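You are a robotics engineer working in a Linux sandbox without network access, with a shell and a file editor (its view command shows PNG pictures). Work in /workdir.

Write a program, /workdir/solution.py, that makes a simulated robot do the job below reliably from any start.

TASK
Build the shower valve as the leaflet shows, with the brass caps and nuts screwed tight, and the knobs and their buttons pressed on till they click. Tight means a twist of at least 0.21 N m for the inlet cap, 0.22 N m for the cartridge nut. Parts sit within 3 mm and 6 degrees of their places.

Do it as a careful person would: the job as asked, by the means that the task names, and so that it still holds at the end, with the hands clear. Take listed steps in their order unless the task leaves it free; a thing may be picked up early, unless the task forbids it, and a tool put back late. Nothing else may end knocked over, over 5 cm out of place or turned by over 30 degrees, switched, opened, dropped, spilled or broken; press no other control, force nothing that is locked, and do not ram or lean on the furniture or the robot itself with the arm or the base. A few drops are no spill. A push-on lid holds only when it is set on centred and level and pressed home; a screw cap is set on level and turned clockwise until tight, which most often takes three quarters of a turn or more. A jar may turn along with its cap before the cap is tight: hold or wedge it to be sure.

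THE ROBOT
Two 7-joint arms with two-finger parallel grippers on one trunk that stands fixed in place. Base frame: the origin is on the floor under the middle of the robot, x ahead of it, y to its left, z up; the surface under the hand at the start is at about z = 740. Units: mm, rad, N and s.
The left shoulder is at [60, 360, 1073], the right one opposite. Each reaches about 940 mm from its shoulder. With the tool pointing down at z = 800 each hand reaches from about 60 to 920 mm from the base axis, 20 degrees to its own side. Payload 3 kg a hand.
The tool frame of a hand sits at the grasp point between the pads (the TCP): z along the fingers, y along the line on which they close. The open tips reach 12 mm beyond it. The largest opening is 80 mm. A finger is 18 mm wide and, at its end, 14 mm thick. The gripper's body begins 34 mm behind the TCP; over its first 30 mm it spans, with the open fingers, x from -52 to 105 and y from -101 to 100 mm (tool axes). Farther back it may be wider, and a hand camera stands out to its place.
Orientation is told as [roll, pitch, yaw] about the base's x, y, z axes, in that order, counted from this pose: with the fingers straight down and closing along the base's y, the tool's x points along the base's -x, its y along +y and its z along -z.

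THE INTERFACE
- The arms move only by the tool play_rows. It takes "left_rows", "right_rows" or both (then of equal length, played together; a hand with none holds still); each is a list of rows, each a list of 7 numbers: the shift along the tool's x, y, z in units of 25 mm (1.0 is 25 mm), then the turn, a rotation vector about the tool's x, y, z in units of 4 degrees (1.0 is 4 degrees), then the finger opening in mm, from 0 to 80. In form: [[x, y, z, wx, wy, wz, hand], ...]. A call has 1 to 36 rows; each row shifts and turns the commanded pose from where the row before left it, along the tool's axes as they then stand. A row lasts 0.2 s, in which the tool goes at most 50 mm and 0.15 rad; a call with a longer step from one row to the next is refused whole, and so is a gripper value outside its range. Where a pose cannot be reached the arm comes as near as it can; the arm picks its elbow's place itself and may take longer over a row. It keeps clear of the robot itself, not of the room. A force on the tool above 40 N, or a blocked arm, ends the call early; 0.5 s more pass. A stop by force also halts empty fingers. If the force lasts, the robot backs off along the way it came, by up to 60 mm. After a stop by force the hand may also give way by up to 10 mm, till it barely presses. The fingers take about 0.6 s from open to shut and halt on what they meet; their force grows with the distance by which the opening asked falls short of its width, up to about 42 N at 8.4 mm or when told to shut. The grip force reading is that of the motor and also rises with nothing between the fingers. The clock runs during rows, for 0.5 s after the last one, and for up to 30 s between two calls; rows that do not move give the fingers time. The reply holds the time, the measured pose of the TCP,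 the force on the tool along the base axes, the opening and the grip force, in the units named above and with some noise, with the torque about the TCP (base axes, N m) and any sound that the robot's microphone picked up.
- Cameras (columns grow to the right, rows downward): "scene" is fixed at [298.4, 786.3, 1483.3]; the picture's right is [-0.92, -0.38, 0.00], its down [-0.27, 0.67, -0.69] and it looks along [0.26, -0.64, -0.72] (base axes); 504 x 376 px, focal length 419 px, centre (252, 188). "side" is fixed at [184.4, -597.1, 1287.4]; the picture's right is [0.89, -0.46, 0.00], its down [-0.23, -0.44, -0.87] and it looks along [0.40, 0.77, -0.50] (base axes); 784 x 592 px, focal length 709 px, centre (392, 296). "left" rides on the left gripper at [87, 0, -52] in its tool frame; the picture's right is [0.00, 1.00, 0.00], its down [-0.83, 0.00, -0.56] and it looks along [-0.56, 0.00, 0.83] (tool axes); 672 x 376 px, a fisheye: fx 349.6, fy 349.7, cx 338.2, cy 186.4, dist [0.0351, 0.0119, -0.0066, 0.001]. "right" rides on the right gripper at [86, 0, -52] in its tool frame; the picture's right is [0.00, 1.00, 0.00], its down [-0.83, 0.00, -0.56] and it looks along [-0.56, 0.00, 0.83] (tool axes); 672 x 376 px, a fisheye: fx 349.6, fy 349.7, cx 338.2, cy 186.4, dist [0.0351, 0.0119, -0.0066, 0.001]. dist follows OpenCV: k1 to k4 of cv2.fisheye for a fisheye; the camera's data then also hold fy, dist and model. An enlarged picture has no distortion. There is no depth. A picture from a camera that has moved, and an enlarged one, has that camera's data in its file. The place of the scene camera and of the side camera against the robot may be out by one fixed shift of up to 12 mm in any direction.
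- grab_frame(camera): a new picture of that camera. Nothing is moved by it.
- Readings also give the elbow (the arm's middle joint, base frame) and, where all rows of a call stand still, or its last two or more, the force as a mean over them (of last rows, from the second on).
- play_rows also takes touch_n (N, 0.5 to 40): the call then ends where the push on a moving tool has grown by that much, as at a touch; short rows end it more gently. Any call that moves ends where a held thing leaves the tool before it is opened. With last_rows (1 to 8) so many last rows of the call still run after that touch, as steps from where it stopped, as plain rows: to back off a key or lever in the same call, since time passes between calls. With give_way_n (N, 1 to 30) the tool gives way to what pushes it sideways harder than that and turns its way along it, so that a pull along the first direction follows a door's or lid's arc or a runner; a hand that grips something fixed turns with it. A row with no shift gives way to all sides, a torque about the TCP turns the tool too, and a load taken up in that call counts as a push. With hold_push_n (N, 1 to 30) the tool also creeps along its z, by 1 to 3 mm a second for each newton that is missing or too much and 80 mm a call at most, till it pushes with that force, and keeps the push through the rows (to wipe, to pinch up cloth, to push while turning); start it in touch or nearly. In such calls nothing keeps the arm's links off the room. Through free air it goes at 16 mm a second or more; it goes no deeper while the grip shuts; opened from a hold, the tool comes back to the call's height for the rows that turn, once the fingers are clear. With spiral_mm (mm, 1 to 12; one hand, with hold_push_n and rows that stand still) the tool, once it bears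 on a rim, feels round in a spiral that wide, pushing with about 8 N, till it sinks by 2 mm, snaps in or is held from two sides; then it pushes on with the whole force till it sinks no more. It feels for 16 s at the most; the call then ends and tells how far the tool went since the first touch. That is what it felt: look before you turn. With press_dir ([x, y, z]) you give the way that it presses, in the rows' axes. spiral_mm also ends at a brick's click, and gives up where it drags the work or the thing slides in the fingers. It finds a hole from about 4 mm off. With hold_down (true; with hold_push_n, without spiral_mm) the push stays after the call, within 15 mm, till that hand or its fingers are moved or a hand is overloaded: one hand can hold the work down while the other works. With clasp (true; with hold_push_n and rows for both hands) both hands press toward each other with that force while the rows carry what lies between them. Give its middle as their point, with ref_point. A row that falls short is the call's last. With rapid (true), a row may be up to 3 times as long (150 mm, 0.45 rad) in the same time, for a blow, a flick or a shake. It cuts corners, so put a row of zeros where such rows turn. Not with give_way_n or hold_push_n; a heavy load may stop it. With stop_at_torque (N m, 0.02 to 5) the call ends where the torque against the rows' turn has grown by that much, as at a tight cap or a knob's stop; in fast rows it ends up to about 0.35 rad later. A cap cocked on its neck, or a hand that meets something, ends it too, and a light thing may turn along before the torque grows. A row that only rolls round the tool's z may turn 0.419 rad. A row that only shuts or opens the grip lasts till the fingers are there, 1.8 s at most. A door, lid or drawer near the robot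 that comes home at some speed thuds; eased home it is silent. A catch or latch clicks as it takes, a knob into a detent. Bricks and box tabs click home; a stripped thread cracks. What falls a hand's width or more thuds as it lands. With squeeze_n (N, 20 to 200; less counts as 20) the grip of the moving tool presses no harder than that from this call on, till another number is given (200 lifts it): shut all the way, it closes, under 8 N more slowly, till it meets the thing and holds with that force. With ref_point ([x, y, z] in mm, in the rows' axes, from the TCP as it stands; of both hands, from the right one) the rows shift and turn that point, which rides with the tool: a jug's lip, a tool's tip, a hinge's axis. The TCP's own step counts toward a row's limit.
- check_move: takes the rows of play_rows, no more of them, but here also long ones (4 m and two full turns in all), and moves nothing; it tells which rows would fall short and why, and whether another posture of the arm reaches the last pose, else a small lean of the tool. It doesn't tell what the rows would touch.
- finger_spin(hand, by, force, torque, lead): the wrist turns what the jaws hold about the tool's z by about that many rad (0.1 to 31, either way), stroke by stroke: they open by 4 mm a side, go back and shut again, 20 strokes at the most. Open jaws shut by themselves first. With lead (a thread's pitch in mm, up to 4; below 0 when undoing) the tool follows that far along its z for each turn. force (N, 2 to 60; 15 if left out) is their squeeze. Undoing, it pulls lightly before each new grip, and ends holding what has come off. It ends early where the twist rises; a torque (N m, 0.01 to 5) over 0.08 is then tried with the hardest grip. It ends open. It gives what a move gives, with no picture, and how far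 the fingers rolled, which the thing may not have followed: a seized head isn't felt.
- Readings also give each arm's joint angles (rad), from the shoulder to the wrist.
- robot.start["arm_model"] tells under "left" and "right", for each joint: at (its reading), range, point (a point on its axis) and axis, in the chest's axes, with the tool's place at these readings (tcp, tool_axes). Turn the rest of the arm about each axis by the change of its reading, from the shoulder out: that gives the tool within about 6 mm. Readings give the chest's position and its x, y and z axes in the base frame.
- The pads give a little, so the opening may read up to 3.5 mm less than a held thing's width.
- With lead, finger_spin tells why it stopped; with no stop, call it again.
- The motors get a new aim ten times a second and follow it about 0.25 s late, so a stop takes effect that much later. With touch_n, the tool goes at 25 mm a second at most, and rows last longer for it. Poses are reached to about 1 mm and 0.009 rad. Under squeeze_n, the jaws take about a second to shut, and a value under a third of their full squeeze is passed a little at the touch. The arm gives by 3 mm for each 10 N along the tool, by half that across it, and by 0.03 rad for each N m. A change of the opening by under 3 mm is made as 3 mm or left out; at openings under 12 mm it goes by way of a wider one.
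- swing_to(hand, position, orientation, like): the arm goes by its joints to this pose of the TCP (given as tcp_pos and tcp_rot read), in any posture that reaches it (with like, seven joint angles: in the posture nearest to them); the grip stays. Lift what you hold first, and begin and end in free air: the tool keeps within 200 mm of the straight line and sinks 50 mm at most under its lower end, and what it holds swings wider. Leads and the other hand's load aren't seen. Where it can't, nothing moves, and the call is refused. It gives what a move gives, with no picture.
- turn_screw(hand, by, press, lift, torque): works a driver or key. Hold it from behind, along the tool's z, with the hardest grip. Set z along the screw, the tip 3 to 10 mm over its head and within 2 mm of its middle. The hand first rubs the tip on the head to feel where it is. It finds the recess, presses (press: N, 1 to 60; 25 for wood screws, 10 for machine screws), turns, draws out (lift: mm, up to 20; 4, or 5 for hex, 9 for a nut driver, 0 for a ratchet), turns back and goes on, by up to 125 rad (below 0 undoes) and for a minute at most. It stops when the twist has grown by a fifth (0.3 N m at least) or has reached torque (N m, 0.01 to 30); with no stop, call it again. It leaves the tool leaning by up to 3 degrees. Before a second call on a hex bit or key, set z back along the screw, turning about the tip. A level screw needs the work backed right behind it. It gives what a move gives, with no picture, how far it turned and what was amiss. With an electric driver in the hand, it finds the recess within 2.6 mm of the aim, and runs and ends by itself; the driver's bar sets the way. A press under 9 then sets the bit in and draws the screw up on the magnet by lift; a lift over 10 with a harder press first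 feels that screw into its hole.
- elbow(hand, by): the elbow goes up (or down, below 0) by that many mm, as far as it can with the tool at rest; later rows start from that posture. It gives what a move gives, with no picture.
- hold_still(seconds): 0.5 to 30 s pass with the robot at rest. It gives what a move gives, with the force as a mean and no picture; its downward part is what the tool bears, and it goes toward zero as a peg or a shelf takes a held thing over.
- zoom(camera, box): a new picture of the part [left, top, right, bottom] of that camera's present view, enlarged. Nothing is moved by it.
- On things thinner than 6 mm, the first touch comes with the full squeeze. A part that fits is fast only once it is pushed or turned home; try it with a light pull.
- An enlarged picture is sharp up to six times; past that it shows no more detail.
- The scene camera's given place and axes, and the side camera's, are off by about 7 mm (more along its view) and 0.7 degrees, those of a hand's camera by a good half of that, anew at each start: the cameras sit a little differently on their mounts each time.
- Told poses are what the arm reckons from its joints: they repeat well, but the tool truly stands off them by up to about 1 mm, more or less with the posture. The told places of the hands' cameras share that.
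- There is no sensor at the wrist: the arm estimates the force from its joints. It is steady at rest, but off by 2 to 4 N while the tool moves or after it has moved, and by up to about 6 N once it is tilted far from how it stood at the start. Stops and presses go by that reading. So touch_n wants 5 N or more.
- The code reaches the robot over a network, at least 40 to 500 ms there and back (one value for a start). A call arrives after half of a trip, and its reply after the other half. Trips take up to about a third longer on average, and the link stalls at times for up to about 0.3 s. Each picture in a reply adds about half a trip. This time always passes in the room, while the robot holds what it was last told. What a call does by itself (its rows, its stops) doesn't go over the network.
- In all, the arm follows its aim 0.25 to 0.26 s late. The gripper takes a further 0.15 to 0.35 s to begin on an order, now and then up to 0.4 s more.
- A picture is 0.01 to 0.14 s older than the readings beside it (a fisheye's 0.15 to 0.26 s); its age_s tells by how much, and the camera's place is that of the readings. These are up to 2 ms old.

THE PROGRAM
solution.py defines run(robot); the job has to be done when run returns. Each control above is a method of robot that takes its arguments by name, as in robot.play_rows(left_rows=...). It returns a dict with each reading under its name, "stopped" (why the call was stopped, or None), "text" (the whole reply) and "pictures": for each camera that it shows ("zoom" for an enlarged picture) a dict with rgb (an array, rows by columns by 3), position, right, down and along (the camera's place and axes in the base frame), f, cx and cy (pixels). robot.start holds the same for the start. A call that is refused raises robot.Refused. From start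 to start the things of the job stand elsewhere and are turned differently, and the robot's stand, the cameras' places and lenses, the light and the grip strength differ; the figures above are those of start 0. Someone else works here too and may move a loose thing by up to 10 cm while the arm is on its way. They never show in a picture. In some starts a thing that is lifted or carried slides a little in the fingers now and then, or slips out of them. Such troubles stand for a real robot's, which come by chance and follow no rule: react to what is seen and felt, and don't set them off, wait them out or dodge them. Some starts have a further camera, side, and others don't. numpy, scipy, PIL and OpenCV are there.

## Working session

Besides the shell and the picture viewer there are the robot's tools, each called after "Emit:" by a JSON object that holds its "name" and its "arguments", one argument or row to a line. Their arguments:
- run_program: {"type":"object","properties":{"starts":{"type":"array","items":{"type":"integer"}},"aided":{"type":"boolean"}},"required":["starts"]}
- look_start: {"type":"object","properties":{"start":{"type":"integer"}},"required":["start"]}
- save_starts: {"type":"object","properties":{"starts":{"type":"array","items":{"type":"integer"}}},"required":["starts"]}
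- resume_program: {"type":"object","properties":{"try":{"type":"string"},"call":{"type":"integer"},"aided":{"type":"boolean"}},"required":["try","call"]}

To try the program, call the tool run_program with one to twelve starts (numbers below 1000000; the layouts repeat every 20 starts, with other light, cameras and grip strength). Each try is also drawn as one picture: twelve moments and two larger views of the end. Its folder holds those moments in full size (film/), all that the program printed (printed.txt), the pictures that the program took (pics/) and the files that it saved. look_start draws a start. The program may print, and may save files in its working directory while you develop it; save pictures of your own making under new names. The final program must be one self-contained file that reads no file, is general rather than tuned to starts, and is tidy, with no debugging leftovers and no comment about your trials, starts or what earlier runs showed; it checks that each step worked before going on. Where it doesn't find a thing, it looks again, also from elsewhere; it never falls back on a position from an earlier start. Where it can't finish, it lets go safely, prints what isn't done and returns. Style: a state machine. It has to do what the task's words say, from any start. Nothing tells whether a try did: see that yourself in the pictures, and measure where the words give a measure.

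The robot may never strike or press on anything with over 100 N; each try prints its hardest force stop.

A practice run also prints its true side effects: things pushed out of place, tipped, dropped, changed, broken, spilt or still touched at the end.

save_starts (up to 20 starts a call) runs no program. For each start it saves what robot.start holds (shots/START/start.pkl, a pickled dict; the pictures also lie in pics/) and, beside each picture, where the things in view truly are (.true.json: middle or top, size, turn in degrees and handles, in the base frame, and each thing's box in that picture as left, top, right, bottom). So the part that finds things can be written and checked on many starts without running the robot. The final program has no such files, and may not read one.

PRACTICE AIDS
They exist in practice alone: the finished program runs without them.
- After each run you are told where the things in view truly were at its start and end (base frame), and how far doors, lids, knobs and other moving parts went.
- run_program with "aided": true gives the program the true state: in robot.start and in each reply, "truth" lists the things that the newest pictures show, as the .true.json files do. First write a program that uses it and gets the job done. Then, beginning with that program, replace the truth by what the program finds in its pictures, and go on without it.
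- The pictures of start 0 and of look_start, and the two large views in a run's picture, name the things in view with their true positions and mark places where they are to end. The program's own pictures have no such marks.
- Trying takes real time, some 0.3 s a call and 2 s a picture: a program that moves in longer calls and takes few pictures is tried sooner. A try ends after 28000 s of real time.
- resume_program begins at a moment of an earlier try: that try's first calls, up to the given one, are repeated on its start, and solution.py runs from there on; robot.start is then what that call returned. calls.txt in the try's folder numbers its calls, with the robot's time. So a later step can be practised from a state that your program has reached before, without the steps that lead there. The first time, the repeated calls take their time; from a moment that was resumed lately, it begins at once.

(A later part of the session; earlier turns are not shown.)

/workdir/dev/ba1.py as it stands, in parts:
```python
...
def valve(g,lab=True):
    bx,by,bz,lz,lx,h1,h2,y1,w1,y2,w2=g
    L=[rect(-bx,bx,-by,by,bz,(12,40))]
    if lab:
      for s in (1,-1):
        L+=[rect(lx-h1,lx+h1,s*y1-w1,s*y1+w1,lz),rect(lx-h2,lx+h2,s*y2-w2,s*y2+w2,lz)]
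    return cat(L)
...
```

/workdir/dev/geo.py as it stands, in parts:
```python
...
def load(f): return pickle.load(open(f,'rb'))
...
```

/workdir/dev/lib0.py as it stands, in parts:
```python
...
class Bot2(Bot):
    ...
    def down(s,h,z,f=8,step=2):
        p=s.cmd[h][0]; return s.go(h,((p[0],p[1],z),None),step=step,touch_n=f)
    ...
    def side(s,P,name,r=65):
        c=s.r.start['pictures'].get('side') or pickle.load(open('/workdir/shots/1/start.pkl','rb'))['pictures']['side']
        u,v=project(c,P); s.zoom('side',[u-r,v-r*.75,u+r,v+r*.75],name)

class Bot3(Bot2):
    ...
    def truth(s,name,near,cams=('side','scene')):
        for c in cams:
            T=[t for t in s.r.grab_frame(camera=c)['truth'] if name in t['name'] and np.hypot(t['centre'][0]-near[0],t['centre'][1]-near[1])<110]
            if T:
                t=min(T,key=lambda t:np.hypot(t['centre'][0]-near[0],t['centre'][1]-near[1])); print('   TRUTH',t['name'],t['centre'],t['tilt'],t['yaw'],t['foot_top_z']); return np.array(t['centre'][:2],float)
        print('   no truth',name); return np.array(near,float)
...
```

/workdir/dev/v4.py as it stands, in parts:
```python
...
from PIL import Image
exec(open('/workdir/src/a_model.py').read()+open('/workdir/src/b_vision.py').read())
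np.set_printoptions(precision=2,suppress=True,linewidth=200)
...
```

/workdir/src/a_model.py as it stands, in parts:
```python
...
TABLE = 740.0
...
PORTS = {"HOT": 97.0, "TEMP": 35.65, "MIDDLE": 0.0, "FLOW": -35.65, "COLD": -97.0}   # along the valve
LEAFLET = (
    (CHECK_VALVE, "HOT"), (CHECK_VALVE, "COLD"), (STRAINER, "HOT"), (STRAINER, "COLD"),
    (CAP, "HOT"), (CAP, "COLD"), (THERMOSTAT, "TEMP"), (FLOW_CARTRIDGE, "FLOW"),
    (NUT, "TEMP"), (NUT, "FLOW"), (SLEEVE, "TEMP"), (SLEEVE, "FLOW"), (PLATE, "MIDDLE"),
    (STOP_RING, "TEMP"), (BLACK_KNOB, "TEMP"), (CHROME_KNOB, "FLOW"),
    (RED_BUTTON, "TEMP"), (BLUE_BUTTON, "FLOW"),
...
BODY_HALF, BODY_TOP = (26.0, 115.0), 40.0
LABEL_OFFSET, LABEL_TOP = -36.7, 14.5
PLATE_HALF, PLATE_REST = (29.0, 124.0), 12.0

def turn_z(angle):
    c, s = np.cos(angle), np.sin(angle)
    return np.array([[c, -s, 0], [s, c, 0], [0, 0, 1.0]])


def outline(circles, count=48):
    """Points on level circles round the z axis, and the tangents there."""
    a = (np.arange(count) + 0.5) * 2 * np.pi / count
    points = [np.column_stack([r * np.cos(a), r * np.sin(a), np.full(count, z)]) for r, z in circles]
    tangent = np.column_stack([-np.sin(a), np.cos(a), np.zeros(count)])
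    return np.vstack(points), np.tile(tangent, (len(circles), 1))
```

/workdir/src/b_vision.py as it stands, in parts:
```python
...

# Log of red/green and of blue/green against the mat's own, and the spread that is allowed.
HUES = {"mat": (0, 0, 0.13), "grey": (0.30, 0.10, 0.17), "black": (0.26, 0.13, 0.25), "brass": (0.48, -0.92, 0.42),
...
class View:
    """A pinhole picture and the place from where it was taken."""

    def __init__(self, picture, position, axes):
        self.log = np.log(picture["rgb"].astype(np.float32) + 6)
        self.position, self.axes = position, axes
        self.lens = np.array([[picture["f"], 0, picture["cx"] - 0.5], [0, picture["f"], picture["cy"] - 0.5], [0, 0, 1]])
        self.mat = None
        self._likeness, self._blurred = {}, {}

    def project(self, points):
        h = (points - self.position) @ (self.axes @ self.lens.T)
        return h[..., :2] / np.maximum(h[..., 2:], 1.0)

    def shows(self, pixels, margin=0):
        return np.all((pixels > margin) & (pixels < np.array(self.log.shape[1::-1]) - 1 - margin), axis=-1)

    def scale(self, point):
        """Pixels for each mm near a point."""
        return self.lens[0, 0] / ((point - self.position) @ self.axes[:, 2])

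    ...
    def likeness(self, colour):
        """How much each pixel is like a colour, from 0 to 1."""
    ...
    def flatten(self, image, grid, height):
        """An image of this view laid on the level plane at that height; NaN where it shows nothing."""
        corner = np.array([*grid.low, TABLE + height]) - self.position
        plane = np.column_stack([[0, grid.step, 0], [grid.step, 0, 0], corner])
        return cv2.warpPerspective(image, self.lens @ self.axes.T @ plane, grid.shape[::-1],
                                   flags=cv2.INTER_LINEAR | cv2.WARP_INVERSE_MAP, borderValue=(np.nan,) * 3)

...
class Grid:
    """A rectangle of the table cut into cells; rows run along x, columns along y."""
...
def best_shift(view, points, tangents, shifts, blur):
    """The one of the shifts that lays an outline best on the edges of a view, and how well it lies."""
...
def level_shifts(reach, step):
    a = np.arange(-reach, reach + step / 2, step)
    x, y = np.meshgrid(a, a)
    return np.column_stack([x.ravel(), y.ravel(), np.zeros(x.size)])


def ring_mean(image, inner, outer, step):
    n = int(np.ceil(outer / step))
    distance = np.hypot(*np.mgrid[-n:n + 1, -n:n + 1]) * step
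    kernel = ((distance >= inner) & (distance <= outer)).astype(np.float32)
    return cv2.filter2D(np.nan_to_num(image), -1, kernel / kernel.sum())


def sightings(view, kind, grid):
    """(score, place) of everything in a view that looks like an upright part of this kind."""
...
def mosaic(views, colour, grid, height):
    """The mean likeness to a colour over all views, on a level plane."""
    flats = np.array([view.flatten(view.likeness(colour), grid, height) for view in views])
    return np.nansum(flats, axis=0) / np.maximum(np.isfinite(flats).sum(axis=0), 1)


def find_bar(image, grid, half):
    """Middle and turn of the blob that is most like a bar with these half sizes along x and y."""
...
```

```bash
cd /workdir/src; cat > c_arm.py <<'EOF'

# ---------------------------------------------------------------- the arms

TIP = 12.2                                  # the finger tips beyond the TCP
TRAVEL = TABLE + 175                        # at this TCP height a held part clears the whole valve
DOWN = np.diag([-1.0, 1.0, -1.0])
CAMERA_AT = np.array([86.5, 0.0, -52.0])    # in tool axes
CAMERA_AXES = np.array([[0, 1, 0], [-0.8268, 0, -0.5625], [-0.5625, 0, 0.8268]]).T
GAZE = CAMERA_AT + 180 * np.array([-np.sin(0.227), 0, np.cos(0.227)])   # a thing here is seen almost from straight above


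class Setback(Exception):
    """A step did not go as planned."""


@dataclass(frozen=True, eq=False)
class Pose:
    """A pose of the TCP. The yaw counts on past half a turn; a positive pitch lifts the camera's side."""
    position: np.ndarray
    yaw: float
    pitch: float = 0.0

    @property
    def axes(self):
        return turn_z(self.yaw) @ DOWN @ Rotation.from_rotvec([0, self.pitch, 0]).as_matrix()

    @staticmethod
    def placing(local, point, yaw, pitch=0.0):
        """The pose that brings a point given in tool axes to a point of the room."""
        return Pose(point - Pose(np.zeros(3), yaw, pitch).axes @ local, yaw, pitch)

    def at_height(self, z):
        return Pose(np.array([*self.position[:2], z]), self.yaw, self.pitch)

    def raised(self, by):
        return self.at_height(self.position[2] + by)

    def toward(self, other, share):
        return Pose(self.position + share * (other.position - self.position),
                    self.yaw + share * (other.yaw - self.yaw), self.pitch + share * (other.pitch - self.pitch))


def nearest_turn(angle, near, period=2 * np.pi):
    return angle + period * np.round((near - angle) / period)


class Arm:
    """One arm with its hand and camera. It keeps track of the pose that was last commanded."""

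    def __init__(self, robot, side):
        self.robot, self.side = robot, side
        self.sign = 1 if side == "left" else -1
        self.shoulder = np.array([60.0, 360.0 * self.sign, 1073.0])
        self.lens = robot.start["pictures"][side]
        self.mat = None                     # the mat's colour in this camera
        self.gaze_error = np.zeros(3)       # how far the camera sees things off at GAZE, in tool axes
        self.sounds = ""
        self.read(robot.start)
        self.opening = min(80.0, self.width)
        self.pose, self.axes = self.measured, self.measured_axes

    def read(self, reply):
        position = np.array(reply[f"{self.side}_tcp_pos"], float)
        self.measured_axes = Rotation.from_euler("xyz", reply[f"{self.side}_tcp_rot"]).as_matrix() @ DOWN
        self.joints = reply[f"{self.side}_joint angles"]
        self.width = reply[f"{self.side}_grip_width"]
        self.force = np.array(reply[f"{self.side}_wrist_force"], float)
        self.sounds += "".join(line for line in reply.get("text", "").splitlines() if line.startswith("heard"))
        x, y, z = self.measured_axes.T
        yaw = nearest_turn(np.arctan2(-y[0], y[1]), self.bearing(position) - self.joints[6])
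        self.measured = Pose(position, yaw, np.arctan2(x[2], -z[2]))

    def bearing(self, position):
        return np.arctan2(position[1] - self.shoulder[1], position[0] - self.shoulder[0])

    def yaw_range(self, position):
        """The yaws that the wrist reaches with ease at a place."""
        middle = self.bearing(position) - 0.79 * self.sign
        return middle - 2.5, middle + 2.5

    def stretch(self, pose):
        """The distance from the shoulder to the wrist; the arm is straight at 719."""
        along = pose.axes[:, 2]
        out = pose.position - 207 * along - self.shoulder
        across = out - (out @ along) * along
        return np.linalg.norm(out - 88 * across / np.linalg.norm(across))

    def rows(self, poses):
        position, axes, rows = self.pose.position, self.axes, []
        for pose in poses:
            turn = Rotation.from_matrix(axes.T @ pose.axes).as_rotvec()
            rows.append([float(v) for v in (*(axes.T @ (pose.position - position) / 25), *np.degrees(turn) / 4,
                                            self.opening)])
            position, axes = pose.position, pose.axes
        return rows

    def path(self, goals, step, turn):
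        poses, last = [], self.pose
        for goal in goals:
            count = max(np.linalg.norm(goal.position - last.position) / step,
                        np.hypot(goal.yaw - last.yaw, goal.pitch - last.pitch) / turn)
            count = max(1, int(np.ceil(count)))
            poses += [last.toward(goal, (i + 1) / count) for i in range(count)]
            last = goal
        return poses

    def reaches(self, *goals):
        """Whether the arm can pass through these poses from where it is."""
        if any(self.stretch(goal) > 706 for goal in goals):
            return False
        reply = self.robot.check_move(**{f"{self.side}_rows": self.rows(self.path(goals, 1e4, 2.0))})
        return "fall short" not in reply["text"]

    def play(self, poses, **options):
        """Goes through poses that lie a row apart; returns why it was stopped, if it was."""
        for first in range(0, len(poses), 36):
            part, start = poses[first:first + 36], self.pose
            reply = self.robot.play_rows(**{f"{self.side}_rows": self.rows(part)}, **options)
            self.read(reply)
            stop = reply["stopped"]
            if stop and "row's line" in stop:
                line = part[-1].position - start.position
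                self.pose = start.toward(part[-1], (self.measured.position - start.position) @ line / (line @ line))
                self.axes = self.pose.axes
            elif stop:
                self.pose, self.axes = self.measured, self.measured_axes
            elif "hold_push_n" in options:
                self.pose = Pose(self.measured.position - [0, 0, 0.3 * self.force[2]], start.yaw, start.pitch)
            else:
                self.pose, self.axes = part[-1], part[-1].axes
            if stop:
                return stop
        return None

    def move(self, *goals, step=45.0, turn=0.13, rest=0):
        stop = self.play(self.path(goals, step, turn) + [goals[-1]] * rest)
        if stop:
            raise Setback(f"the {self.side} arm was stopped: {stop}")

    def way_to(self, goal):
        """Up, across and down."""
        height = max(TRAVEL, min(self.pose.position[2], goal.position[2]))
        return [self.pose.at_height(max(height, self.pose.position[2])),
                goal.at_height(max(height, goal.position[2])), goal]

    def travel(self, goal, rest=0):
        self.move(*self.way_to(goal), rest=rest)

    def settle(self):
        """In free air, makes the commanded pose exactly the one that is kept here."""
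        orientation = Rotation.from_matrix(self.pose.axes @ DOWN).as_euler("xyz")
        self.read(self.robot.swing_to(hand=self.side, position=self.pose.position.tolist(),
                                      orientation=orientation.tolist(), like=self.joints))
        self.axes = self.pose.axes

    def feel_down(self, z, force, step=2.0):
        """Goes straight down to a height, or till it pushes with that force; returns whether it touched."""
        goal = self.pose.at_height(z)
        stop = self.play(self.path([goal], max(step, (self.pose.position[2] - z) / 35), 0.1), touch_n=force)
        if stop and "force" not in stop:
            raise Setback(f"the {self.side} arm was stopped: {stop}")
        return bool(stop)

    def spiral(self, width, force):
        self.play([self.pose] * 4, hold_push_n=force, spiral_mm=width)

    def roll(self, angle, step, lead=0.0, **options):
        """Turns clockwise about the upright tool axis, sinking by lead each turn; returns why it stopped."""
        goal = Pose(self.pose.position - [0, 0, lead * angle / (2 * np.pi)], self.pose.yaw - angle)
        return self.play(self.path([goal], 45.0, step), **options)

    def open(self, width):
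        self.opening = min(80.0, width)
        self.play([self.pose])

    def shut(self, squeeze=200):
        self.opening = 0.0
        self.play([self.pose], squeeze_n=squeeze)

    def zoom(self, box):
        picture = self.robot.zoom(camera=self.side, box=[int(round(v)) for v in box])["pictures"]["zoom"]
        u, _, vt = np.linalg.svd(np.column_stack([picture["right"], picture["down"], picture["along"]]))
        tool = u @ vt @ CAMERA_AXES.T
        view = View(picture, self.measured.position + tool @ (CAMERA_AT - self.gaze_error), u @ vt)
        view.mat, view.tool_position, view.tool_axes = self.mat, self.measured.position, tool
        return view

    def look(self, point, radius):
        """An enlarged picture of the things round a point."""
        x, y, z = CAMERA_AXES.T @ (self.measured_axes.T @ (point - self.measured.position) - CAMERA_AT)
        aside = max(np.hypot(x, y), 1e-6)
        angle = np.arctan2(aside, z)
        bent = angle * np.polyval([*self.lens["dist"][::-1], 1], angle ** 2) * self.lens["f"] / aside
        half = max(56.0, 1.1 * radius * self.lens["f"] / np.hypot(aside, z))
        half = min(half, 187.0)
        column = np.clip(self.lens["cx"] + bent * x, half, 672 - half)
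        row = np.clip(self.lens["cy"] + bent * y, half, 376 - half)
        return self.zoom((column - half, row - half, column + half, row + half))

    def look_wide(self):
        """A picture of the table below and ahead of the camera, without the fingers."""
        return self.zoom((168, 0, 508, 190))

EOF
cat > d_bench.py <<'EOF'

# ---------------------------------------------------------------- what stands on the table

@dataclass(eq=False)
class Thing:
    """A loose part: the place of its foot and, for the plate, its turn."""
    kind: Kind
    foot: np.ndarray
    yaw: float = 0.0


def box_points(xs, ys, zs):
    """Points on the faces of a box."""
    lines = [np.linspace(a, b, int(abs(b - a) / 7) + 2) for a, b in (xs, ys, zs)]
    points = np.stack(np.meshgrid(*lines, indexing="ij"), axis=-1)
    inside = np.zeros(points.shape[:3], bool)
    inside[1:-1, 1:-1, 1:-1] = True
    return points[~inside]


HAND_BODY = np.vstack([box_points((-32, 32), (-102, 102), (-34, -50)), box_points((-52, 105), (-22, 22), (-38, -52)),
                       box_points((-32, 32), (-102, 102), (-100, -100)), box_points((-55, 110), (-25, 25), (-90, -90)),
                       outline([(55, -115), (55, -160), (55, -205)], 16)[0]])


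def finger_points(opening):
    half = opening / 2
    finger = np.vstack([box_points((-10, 10), (half, half + 15), (TIP, -8)),
                        box_points((-10, 10), (half + 4, half + 21), (-14, -20)),
                        box_points((-10, 10), (half + 4, half + 27), (-26, -34))])
    return np.vstack([finger, finger * [1, -1, 1]])


class Bench:
    """The valve, the leaflet's board and the loose parts, as far as they are known."""

    def __init__(self):
        self.valve, self.valve_yaw = None, 0.0
        self.board = None       # a point of its foot, the level direction to its back, and half its width
        self.loose = []
        self.fitted = []        # (kind, port)

    def port(self, name, height=0.0):
        return self.valve + turn_z(self.valve_yaw) @ [0, PORTS[name], height]

    def stack_top(self, name):
        bare = 52.0 if name in ("HOT", "COLD") else 56.0
        return max([bare] + [kind.seat + kind.height for kind, port in self.fitted if port == name])

    def solids(self, without=None):
        """Upright cylinders (middle, radius, top) and boxes (middle, yaw, half sizes, top)."""
        posts = [(self.port(name), 15, self.stack_top(name) if name == "MIDDLE" else 56) for name in PORTS if name != "MIDDLE"]
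        boxes = [(self.valve, self.valve_yaw, (45, 137), 15), (self.valve, self.valve_yaw, BODY_HALF, BODY_TOP),
                 (self.valve, self.valve_yaw, (12, 137), 38)]
        things = [thing for thing in self.loose if thing is not without]
        things += [Thing(kind, self.port(port, kind.seat), self.valve_yaw) for kind, port in self.fitted]
        for thing in things:
            kind, base = thing.kind, thing.foot[2] - TABLE
            if kind is PLATE:
                boxes.append((thing.foot, thing.yaw, PLATE_HALF, base + kind.height))
            elif kind in (THERMOSTAT, FLOW_CARTRIDGE):
                posts += [(thing.foot, kind.radius, base + 38), (thing.foot, 5, base + kind.height)]
            else:
                posts.append((thing.foot, kind.radius, base + kind.height))
        return posts, boxes + self.blocks(without)

    def blocks(self, without):
        return [(self.rest.foot, self.rest.yaw, (38, 98), PLATE_REST)] if self.rest and self.rest is not without else []

    def gaps(self, points, without=None):
        """How far each point is from the nearest thing other than the table."""
        posts, boxes = self.solids(without)
        height, gaps = points[:, 2] - TABLE, np.full(len(points), 200.0)
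        for middle, radius, top in posts:
            gaps = np.minimum(gaps, np.maximum(np.hypot(*(points - middle)[:, :2].T) - radius, height - top))
        for middle, yaw, half, top in boxes:
            beyond = np.abs((points - middle) @ turn_z(yaw))[:, :2] - half
            gaps = np.minimum(gaps, np.maximum(beyond.max(axis=1), height - top))
        if self.board:
            foot, back, half = self.board
            before = 0.88 * (foot - points[:, :2]) @ back + 0.45 * height
            beside = np.abs((points[:, :2] - foot) @ [-back[1], back[0]]) - half
            gaps = np.minimum(gaps, np.maximum(np.maximum(before, beside), height - 270))
        return gaps

    def clearance(self, pose, opening, without=None):
        """The least gap between the hand and anything but the part that it is to take."""
        body = pose.position + HAND_BODY @ pose.axes.T
        fingers = pose.position + finger_points(opening) @ pose.axes.T
        return min(self.gaps(body, without).min(), self.gaps(fingers, without).min() + 2, body[:, 2].min() - TABLE)

    def survey_fixtures(self, views, grid):
        """Finds the valve and the board; returns whether the valve was found."""
        body = find_bar(mosaic(views, "brass", grid, BODY_TOP), grid, BODY_HALF)
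        if body is None:
            return False
        self.valve, red = np.array([*body[0], TABLE]), mosaic(views, "red", grid, LABEL_TOP)

        def hot_label(yaw):
            label = self.valve + turn_z(yaw) @ [LABEL_OFFSET, PORTS["HOT"], 0]
            row, column = np.rint((label[:2] - grid.low) / grid.step).astype(int)
            return red[row - 4:row + 5, column - 8:column + 9].sum()

        self.valve_yaw = max((body[1], body[1] + np.pi), key=hot_label)
        covered = (mosaic(views, "mat", grid, 0) < 0.2) & np.any(
            [np.isfinite(view.flatten(view.likeness("mat"), grid, 0)) for view in views], axis=0)
        covered[:int((self.valve[0] + 100 - grid.low[0]) / grid.step)] = False
        covered = cv2.morphologyEx(covered.astype(np.uint8), cv2.MORPH_OPEN, np.ones((1, 80), np.uint8))
        _, labels, stats, _ = cv2.connectedComponentsWithStats(covered)
        wide = [i for i, stat in enumerate(stats) if i and stat[cv2.CC_STAT_WIDTH] * grid.step > 300]
        if wide:
            board = labels == max(wide, key=lambda i: stats[i, cv2.CC_STAT_AREA])
            columns = np.flatnonzero(board.any(axis=0))
            edge = grid.place(np.column_stack([board.argmax(axis=0)[columns], columns])).astype(np.float32)
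            inner = edge[len(edge) // 6:-len(edge) // 6]
            dx, dy, x, y = cv2.fitLine(inner, cv2.DIST_L1, 0, 0.01, 0.01).ravel()
            self.board = (np.array([x, y], float), np.array([dy, -dx], float) * np.sign(dy), np.ptp(edge[:, 1]) / 2 + 20)
        return True

    def survey_parts(self, views, grid, wanted):
        """Adds to the loose parts those of the wanted kinds that the views show; returns the kinds still missing."""
        wanted = list(wanted)
        if PLATE in wanted:
            bar = find_bar(mosaic(views, "grey", grid, PLATE_REST + PLATE.height), grid, PLATE_HALF)
            if bar:
                self.rest = Thing(PLATE, np.array([*bar[0], TABLE + PLATE_REST]), bar[1])
                self.loose.append(self.rest)
                wanted.remove(PLATE)
        candidates = []
        for kind in dict.fromkeys(k for k in wanted if k is not PLATE):
            seen = sorted(((score, place, i) for i, view in enumerate(views)
                           for score, place in sightings(view, kind, grid)), key=lambda s: -s[0])
            while seen:
                near = [s for s in seen if np.linalg.norm(s[1] - seen[0][1]) < 11]
                seen = [s for s in seen if np.linalg.norm(s[1] - near[0][1]) >= 11]
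                foot = np.array([*np.mean([s[1] for s in near], axis=0), TABLE])
                rim = outline([(kind.radius + 4, kind.height)], 8)[0] + foot
                showing = sum(view.shows(view.project(rim)).all() for view in views)
                scores = {i: score for score, _, i in reversed(near)}
                candidates.append((sum(scores.values()) / (max(showing, len(scores)) + 0.5), kind, foot))
        for support, kind, foot in sorted(candidates, key=lambda c: -c[0]):
            if support > 0.25 and kind in wanted and self.gaps(foot[None])[0] > kind.radius - 8:
                self.loose.append(Thing(kind, foot))
                wanted.remove(kind)
        return wanted

EOF
cat > ../dev/v5.py <<'EOF'
import sys,pickle,time
sys.path.insert(0,'/workdir'); import truth0
exec(''.join(open(f'/workdir/src/{f}.py').read() for f in('a_model','b_vision','c_arm','d_bench')))
np.set_printoptions(precision=2,suppress=True,linewidth=200)
for s in (0,4,7):
    views=[]
    grid=Grid((200,-680),(960,720),2.0)
    for h in('left','right'):
        vs=[]
        for k in range(4):
            c=pickle.load(open(f'/workdir/runs/009_start{s}/sv_{h}{k}.pkl','rb'))
            vs.append(View(c,c['position'],np.column_stack([c['right'],c['down'],c['along']])))
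        mat=np.median(np.vstack([v.log[::8,::8].reshape(-1,3) for v in vs]),0)
        for v in vs: v.mat=mat
        views+=vs
    B=Bench(); B.rest=None; print(B.survey_fixtures(views,grid),B.valve,B.valve_yaw,B.board)
    print([k.name for k in B.survey_parts(views,grid,[k for k,_ in LEAFLET])])
    T=truth0.truth(s)
    print([(t.kind.name[:8],round(min([np.linalg.norm(t.foot[:2]-x['centre'][:2]) for x in T if x['name']==t.kind.name]+[99]),1)) for t in B.loose])
EOF
python3 ../dev/v5.py | sed 's/np.float64//g'
```

```text
True [627.  95. 740.] -0.0 (array([895.86,  60.45]), array([1.  , 0.09]), np.float32(235.0))
[]
[('trim pla', (10.0)), ('chrome s', (5.2)), ('check va', (4.6)), ('chrome s', (9.9)), ('check va', (9.8)), ('chrome k', 99), ('inlet ca', (5.2)), ('cartridg', (4.8)), ('cartridg', (10.2)), ('gauze st', (11.2)), ('stop rin', (6.0)), ('gauze st', (5.6)), ('red knob', (5.1)), ('inlet ca', (9.7)), ('flow car', (9.7)), ('black kn', (8.9)), ('thermost', (5.5)), ('blue kno', 99)]
True [426.  47. 740.] -0.0 (array([662.52, -53.68]), array([ 1.  , -0.02]), np.float32(232.0))
[]
[('trim pla', (1.3)), ('stop rin', (4.4)), ('check va', (2.9)), ('inlet ca', (1.8)), ('check va', (4.3)), ('blue kno', 99), ('gauze st', (2.3)), ('gauze st', (2.0)), ('cartridg', (4.7)), ('inlet ca', (3.4)), ('chrome k', 99), ('red knob', (1.3)), ('cartridg', (2.2)), ('thermost', (1.5)), ('chrome s', (2.8)), ('chrome s', (3.8)), ('black kn', (2.6)), ('flow car', (2.2))]
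True [476.  96. 740.] -0.0 (array([738.09, 163.62]), array([1.  , 0.02]), np.float32(272.0))
[]
[('trim pla', (7.0)), ('check va', (7.4)), ('cartridg', (7.2)), ('stop rin', (3.1)), ('chrome s', (3.2)), ('check va', (2.4)), ('red knob', (3.2)), ('gauze st', (6.4)), ('chrome k', 99), ('inlet ca', (6.8)), ('black kn', (7.7)), ('cartridg', (3.2)), ('inlet ca', (2.7)), ('chrome s', (8.0)), ('gauze st', (2.8)), ('blue kno', 99), ('thermost', (4.2)), ('flow car', (6.4))]
```

```bash
cd /workdir/src; python3 - <<'EOF'
import re
s=open('b_vision.py').read()
s=s.replace('''    def __init__(self, picture, position, axes):
        self.log = np.log(picture["rgb"].astype(np.float32) + 6)
        self.position, self.axes = position, axes
        self.lens = np.array([[picture["f"], 0, picture["cx"] - 0.5], [0, picture["f"], picture["cy"] - 0.5], [0, 0, 1]])
        self.mat = None
        self._likeness, self._blurred = {}, {}
''','''    def __init__(self, picture, tcp, mount, mat):
        self.log = np.log(picture["rgb"].astype(np.float32) + 6)
        self.lens = np.array([[picture["f"], 0, picture["cx"] - 0.5], [0, picture["f"], picture["cy"] - 0.5], [0, 0, 1]])
        u, _, vt = np.linalg.svd(np.column_stack([picture["right"], picture["down"], picture["along"]]))
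        self.tcp, self.tool_axes, self.mat = tcp, u @ vt @ CAMERA_AXES.T, mat
        self.remount(mount)
        self._likeness, self._blurred = {}, {}

    def remount(self, mount):
        """Places the camera by the shift and the turn that it has on its mount."""
        self.position = self.tcp + self.tool_axes @ (CAMERA_AT + mount[:3])
        self.axes = self.tool_axes @ Rotation.from_rotvec(mount[3:]).as_matrix() @ CAMERA_AXES
''')
s=s.replace('''# Log of red/green''','''CAMERA_AT = np.array([86.5, 0.0, -52.0])    # the hand camera in tool axes
CAMERA_AXES = Rotation.from_euler("zy", [np.pi / 2, -0.5974]).as_matrix()

# Log of red/green''')
s=s.replace('''def ring_mean(''','''def locate(view, shape, reach):
    """The level shift, of up to reach, that brings an outline onto a view's edges, and how well it fits there."""
    points, tangents = shape
    total, step = np.zeros(3), min(0.7, reach / 5)
    while True:
        shift, fit = best_shift(view, points + total, tangents, level_shifts(reach, step), max(0.12, 0.8 * step))
        total = total + shift
        if step < 0.05:
            return total, fit
        reach, step = 1.5 * step, step / 3.5


def ring_mean(''')
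open('b_vision.py','w').write(s)
s=open('c_arm.py').read()
s=s.replace('''CAMERA_AT = np.array([86.5, 0.0, -52.0])    # in tool axes
CAMERA_AXES = np.array([[0, 1, 0], [-0.8268, 0, -0.5625], [-0.5625, 0, 0.8268]]).T
''','')
s=s.replace('''        self.gaze_error = np.zeros(3)       # how far the camera sees things off at GAZE, in tool axes
''','''        self.mount = np.zeros(6)            # how far the camera is shifted and turned on its mount
''')
a=s.index('        u, _, vt = np.linalg.svd(np.column_stack([picture'); b=s.index('    def look(self')
s=s[:a]+'        return View(picture, self.measured.position, self.mount, self.mat)\n\n'+s[b:]
open('c_arm.py','w').write(s)
s=open('a_model.py').read()
s=s.replace('''LABEL_OFFSET, LABEL_TOP = -36.7, 14.5
''','''LABEL_OFFSET, LABEL_TOP = -36.7, 14.85
LABEL_HALF = {"HOT": (6.12, 17), "TEMP": (7.13, 22), "FLOW": (7.13, 22), "COLD": (6.12, 17)}
INLET_CIRCLES, SOCKET_CIRCLES = ((8.4, 51.4), (9.0, 52), (10.9, 52)), ((11.3, 55.3), (12.0, 56), (14.0, 56))
''')
s+='''
def rectangle(half, height):
    """Points on a level rectangle round the z axis, and the tangents there."""
    a = np.linspace(-0.9, 0.9, 12)
    one = np.ones_like(a)
    sides = np.vstack([np.column_stack(side) for side in ((a, one), (a, -one), (one, a), (-one, a))]) * half
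    return np.column_stack([sides, np.full(48, height)]), np.repeat(np.eye(3)[:2], 24, axis=0)


def placed(shape, origin, yaw=0.0):
    return shape[0] @ turn_z(yaw).T + origin, shape[1] @ turn_z(yaw).T

'''
open('a_model.py','w').write(s)
EOF
cat >> b_vision.py <<'EOF'

def calibrate(views, valve, yaw):
    """Fits a camera's mount and the valve's pose to the labels and ports in views taken with that camera.

    Returns the mount, the valve's place and yaw, and the typical misfit in pixels.
    """
    labels = [placed(rectangle(half, LABEL_TOP), [LABEL_OFFSET, PORTS[name], 0]) for name, half in LABEL_HALF.items()]
    ports = [placed(outline(INLET_CIRCLES if abs(PORTS[name]) > 50 else SOCKET_CIRCLES), [0, PORTS[name], 0])
             for name in LABEL_HALF]
    state = np.r_[np.zeros(6), valve, yaw]

    def misfits(trial):
        errors = []
        for view, marks in seen:
            view.remount(trial[:6])
            errors += [view.project(trial[6:9] + turn_z(trial[9]) @ middle) - pixel for middle, pixel in marks]
        return np.r_[np.ravel(errors), trial[:3] / 20, trial[3:6] * 20, trial[8] - TABLE]

    for reach, steepest in ((3.0, 0.45), (0.8, 0.45)):
        seen = []
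        for view in views:
            view.remount(state[:6])
            shown = []
            for shape in labels + ports:
                points = placed(shape, state[6:9], state[9])[0]
                ray = (points.mean(axis=0) - view.position) @ turn_z(state[9])
                clear = ray[0] / -ray[2] > -0.12 if any(shape is label for label in labels) else np.hypot(*ray[:2]) / -ray[2] < steepest
                if clear and view.shows(view.project(points), 4 * reach * view.scale(points[0])).all():
                    shown.append(shape)
            if len(shown) < 2:
                continue
            whole = placed([np.vstack(part) for part in zip(*shown)], state[6:9], state[9])
            origin = state[6:9] + locate(view, whole, 6 * reach)[0]
            marks = []
            for shape in shown:
                points, tangents = placed(shape, origin, state[9])
                marks.append((shape[0].mean(axis=0),
                              view.project(points.mean(axis=0) + locate(view, (points, tangents), reach)[0])))
            seen.append((view, marks))
        fit = least_squares(misfits, state, loss="soft_l1", f_scale=0.5, x_scale="jac")
        state = fit.x
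    for view in views:
        view.remount(state[:6])
    return state[:6], state[6:9], state[9], np.median(np.abs(fit.fun[:-7]))

EOF
cat > ../dev/v5.py <<'EOF'
import sys,pickle,time
sys.path.insert(0,'/workdir'); import truth0
exec(''.join(open(f'/workdir/src/{f}.py').read() for f in('a_model','b_vision','c_arm','d_bench')))
np.set_printoptions(precision=2,suppress=True,linewidth=200)
print(CAMERA_AXES.T)
def ld(f):
    c=pickle.load(open(f,'rb')); return View(c,c['tool'][0],np.zeros(6),None)
for s in (0,4,7):
    grid=Grid((200,-680),(960,720),2.0); V={}
    for h in('left','right'):
        vs=V[h]=[ld(f'/workdir/runs/009_start{s}/sv_{h}{k}.pkl') for k in range(4)]
        mat=np.median(np.vstack([v.log[::8,::8].reshape(-1,3) for v in vs]),0)
        for v in vs: v.mat=mat
    views=V['left']+V['right']
    B=Bench(); B.rest=None; print(B.survey_fixtures(views,grid),B.valve,B.valve_yaw,B.board)
    for h in V:
        t=time.time(); m,v,y,e=calibrate(V[h]+[ld(f'/workdir/runs/009_start{s}/cal_{h}{k}.pkl') for k in range(6)],B.valve,B.valve_yaw)
        print(h,m[:3],m[3:]*1000,v,y*1000,e,time.time()-t)
    print([k.name for k in B.survey_parts(views,grid,[k for k,_ in LEAFLET])])
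    T=truth0.truth(s)
    print([(t.kind.name[:8],round(min([np.linalg.norm(t.foot[:2]-x['centre'][:2]) for x in T if x['name']==t.kind.name]+[99]),1)) for t in B.loose])
EOF
python3 ../dev/v5.py | sed 's/np.float64//g'
```

```text
[[ 0.    1.    0.  ]
 [-0.83  0.   -0.56]
 [-0.56  0.    0.83]]
True [627.  94. 740.] -0.0 (array([899.7 ,  19.11]), array([1.  , 0.09]), np.float32(234.0))
left [-19.05  -0.32   3.47] [13.26  4.65 -2.46] [639.57  94.78 740.01] 10.367147839136527 0.46357216203173834 0.45136570930480957
right [0.96 0.88 1.71] [-10.17   2.31   1.41] [630.07  99.88 740.01] -1.6502950829861045 0.3246447597024229 0.42465877532958984
[]
[('trim pla', (9.3)), ('chrome s', (1.0)), ('check va', (11.7)), ('chrome s', (10.1)), ('check va', (1.2)), ('chrome k', 99), ('inlet ca', (0.9)), ('cartridg', (10.5)), ('cartridg', (1.4)), ('gauze st', (11.3)), ('gauze st', (0.7)), ('red knob', (0.8)), ('inlet ca', (10.6)), ('blue kno', 99), ('flow car', (10.3)), ('thermost', (0.4)), ('stop rin', (10.8)), ('black kn', (1.0))]
True [426.  47. 740.] -0.0 (array([664.25,  36.94]), array([ 1.  , -0.02]), np.float32(246.0))
left [-0.15  1.58 -1.93] [ 11.64   9.62 -12.02] [430.24  50.61 740.  ] 7.176976942228585 0.4209030069147275 0.3188610076904297
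right [-1.14 -0.54 -3.54] [-1.99  3.63  0.71] [429.7   49.58 739.99] -1.650503190007525 0.4708587711416783 0.3144521713256836
[]
[('trim pla', (1.7)), ('stop rin', (2.4)), ('check va', (0.9)), ('inlet ca', (1.4)), ('check va', (1.8)), ('cartridg', (2.0)), ('blue kno', 99), ('gauze st', (1.3)), ('gauze st', (0.4)), ('inlet ca', (1.9)), ('chrome k', 99), ('red knob', (0.6)), ('cartridg', (1.3)), ('chrome s', (0.3)), ('thermost', (1.2)), ('chrome s', (1.7)), ('black kn', (1.2)), ('flow car', (2.2))]
True [476.  94. 740.] -0.0 (array([739.38, 120.54]), array([1.  , 0.02]), np.float32(273.0))
left [ 0.22 -1.77 -0.09] [17.16  6.01 -6.61] [479.64 100.23 740.  ] 9.435643203852297 0.34725708773295594 0.3927762508392334
right [-4.57  0.47  2.47] [-4.32  9.02  4.69] [479.02 100.02 740.01] 2.0604309133455665 0.5050812367652782 0.3620796203613281
[]
[('trim pla', (2.8)), ('check va', (0.8)), ('cartridg', (1.4)), ('gauze st', (2.1)), ('cartridg', (0.2)), ('stop rin', (0.8)), ('chrome s', (2.7)), ('gauze st', (3.2)), ('check va', (1.5)), ('red knob', (1.6)), ('chrome k', 99), ('inlet ca', (3.0)), ('black kn', (1.5)), ('chrome s', (0.3)), ('inlet ca', (1.2)), ('blue kno', 99), ('thermost', (2.1)), ('flow car', (1.2))]
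```

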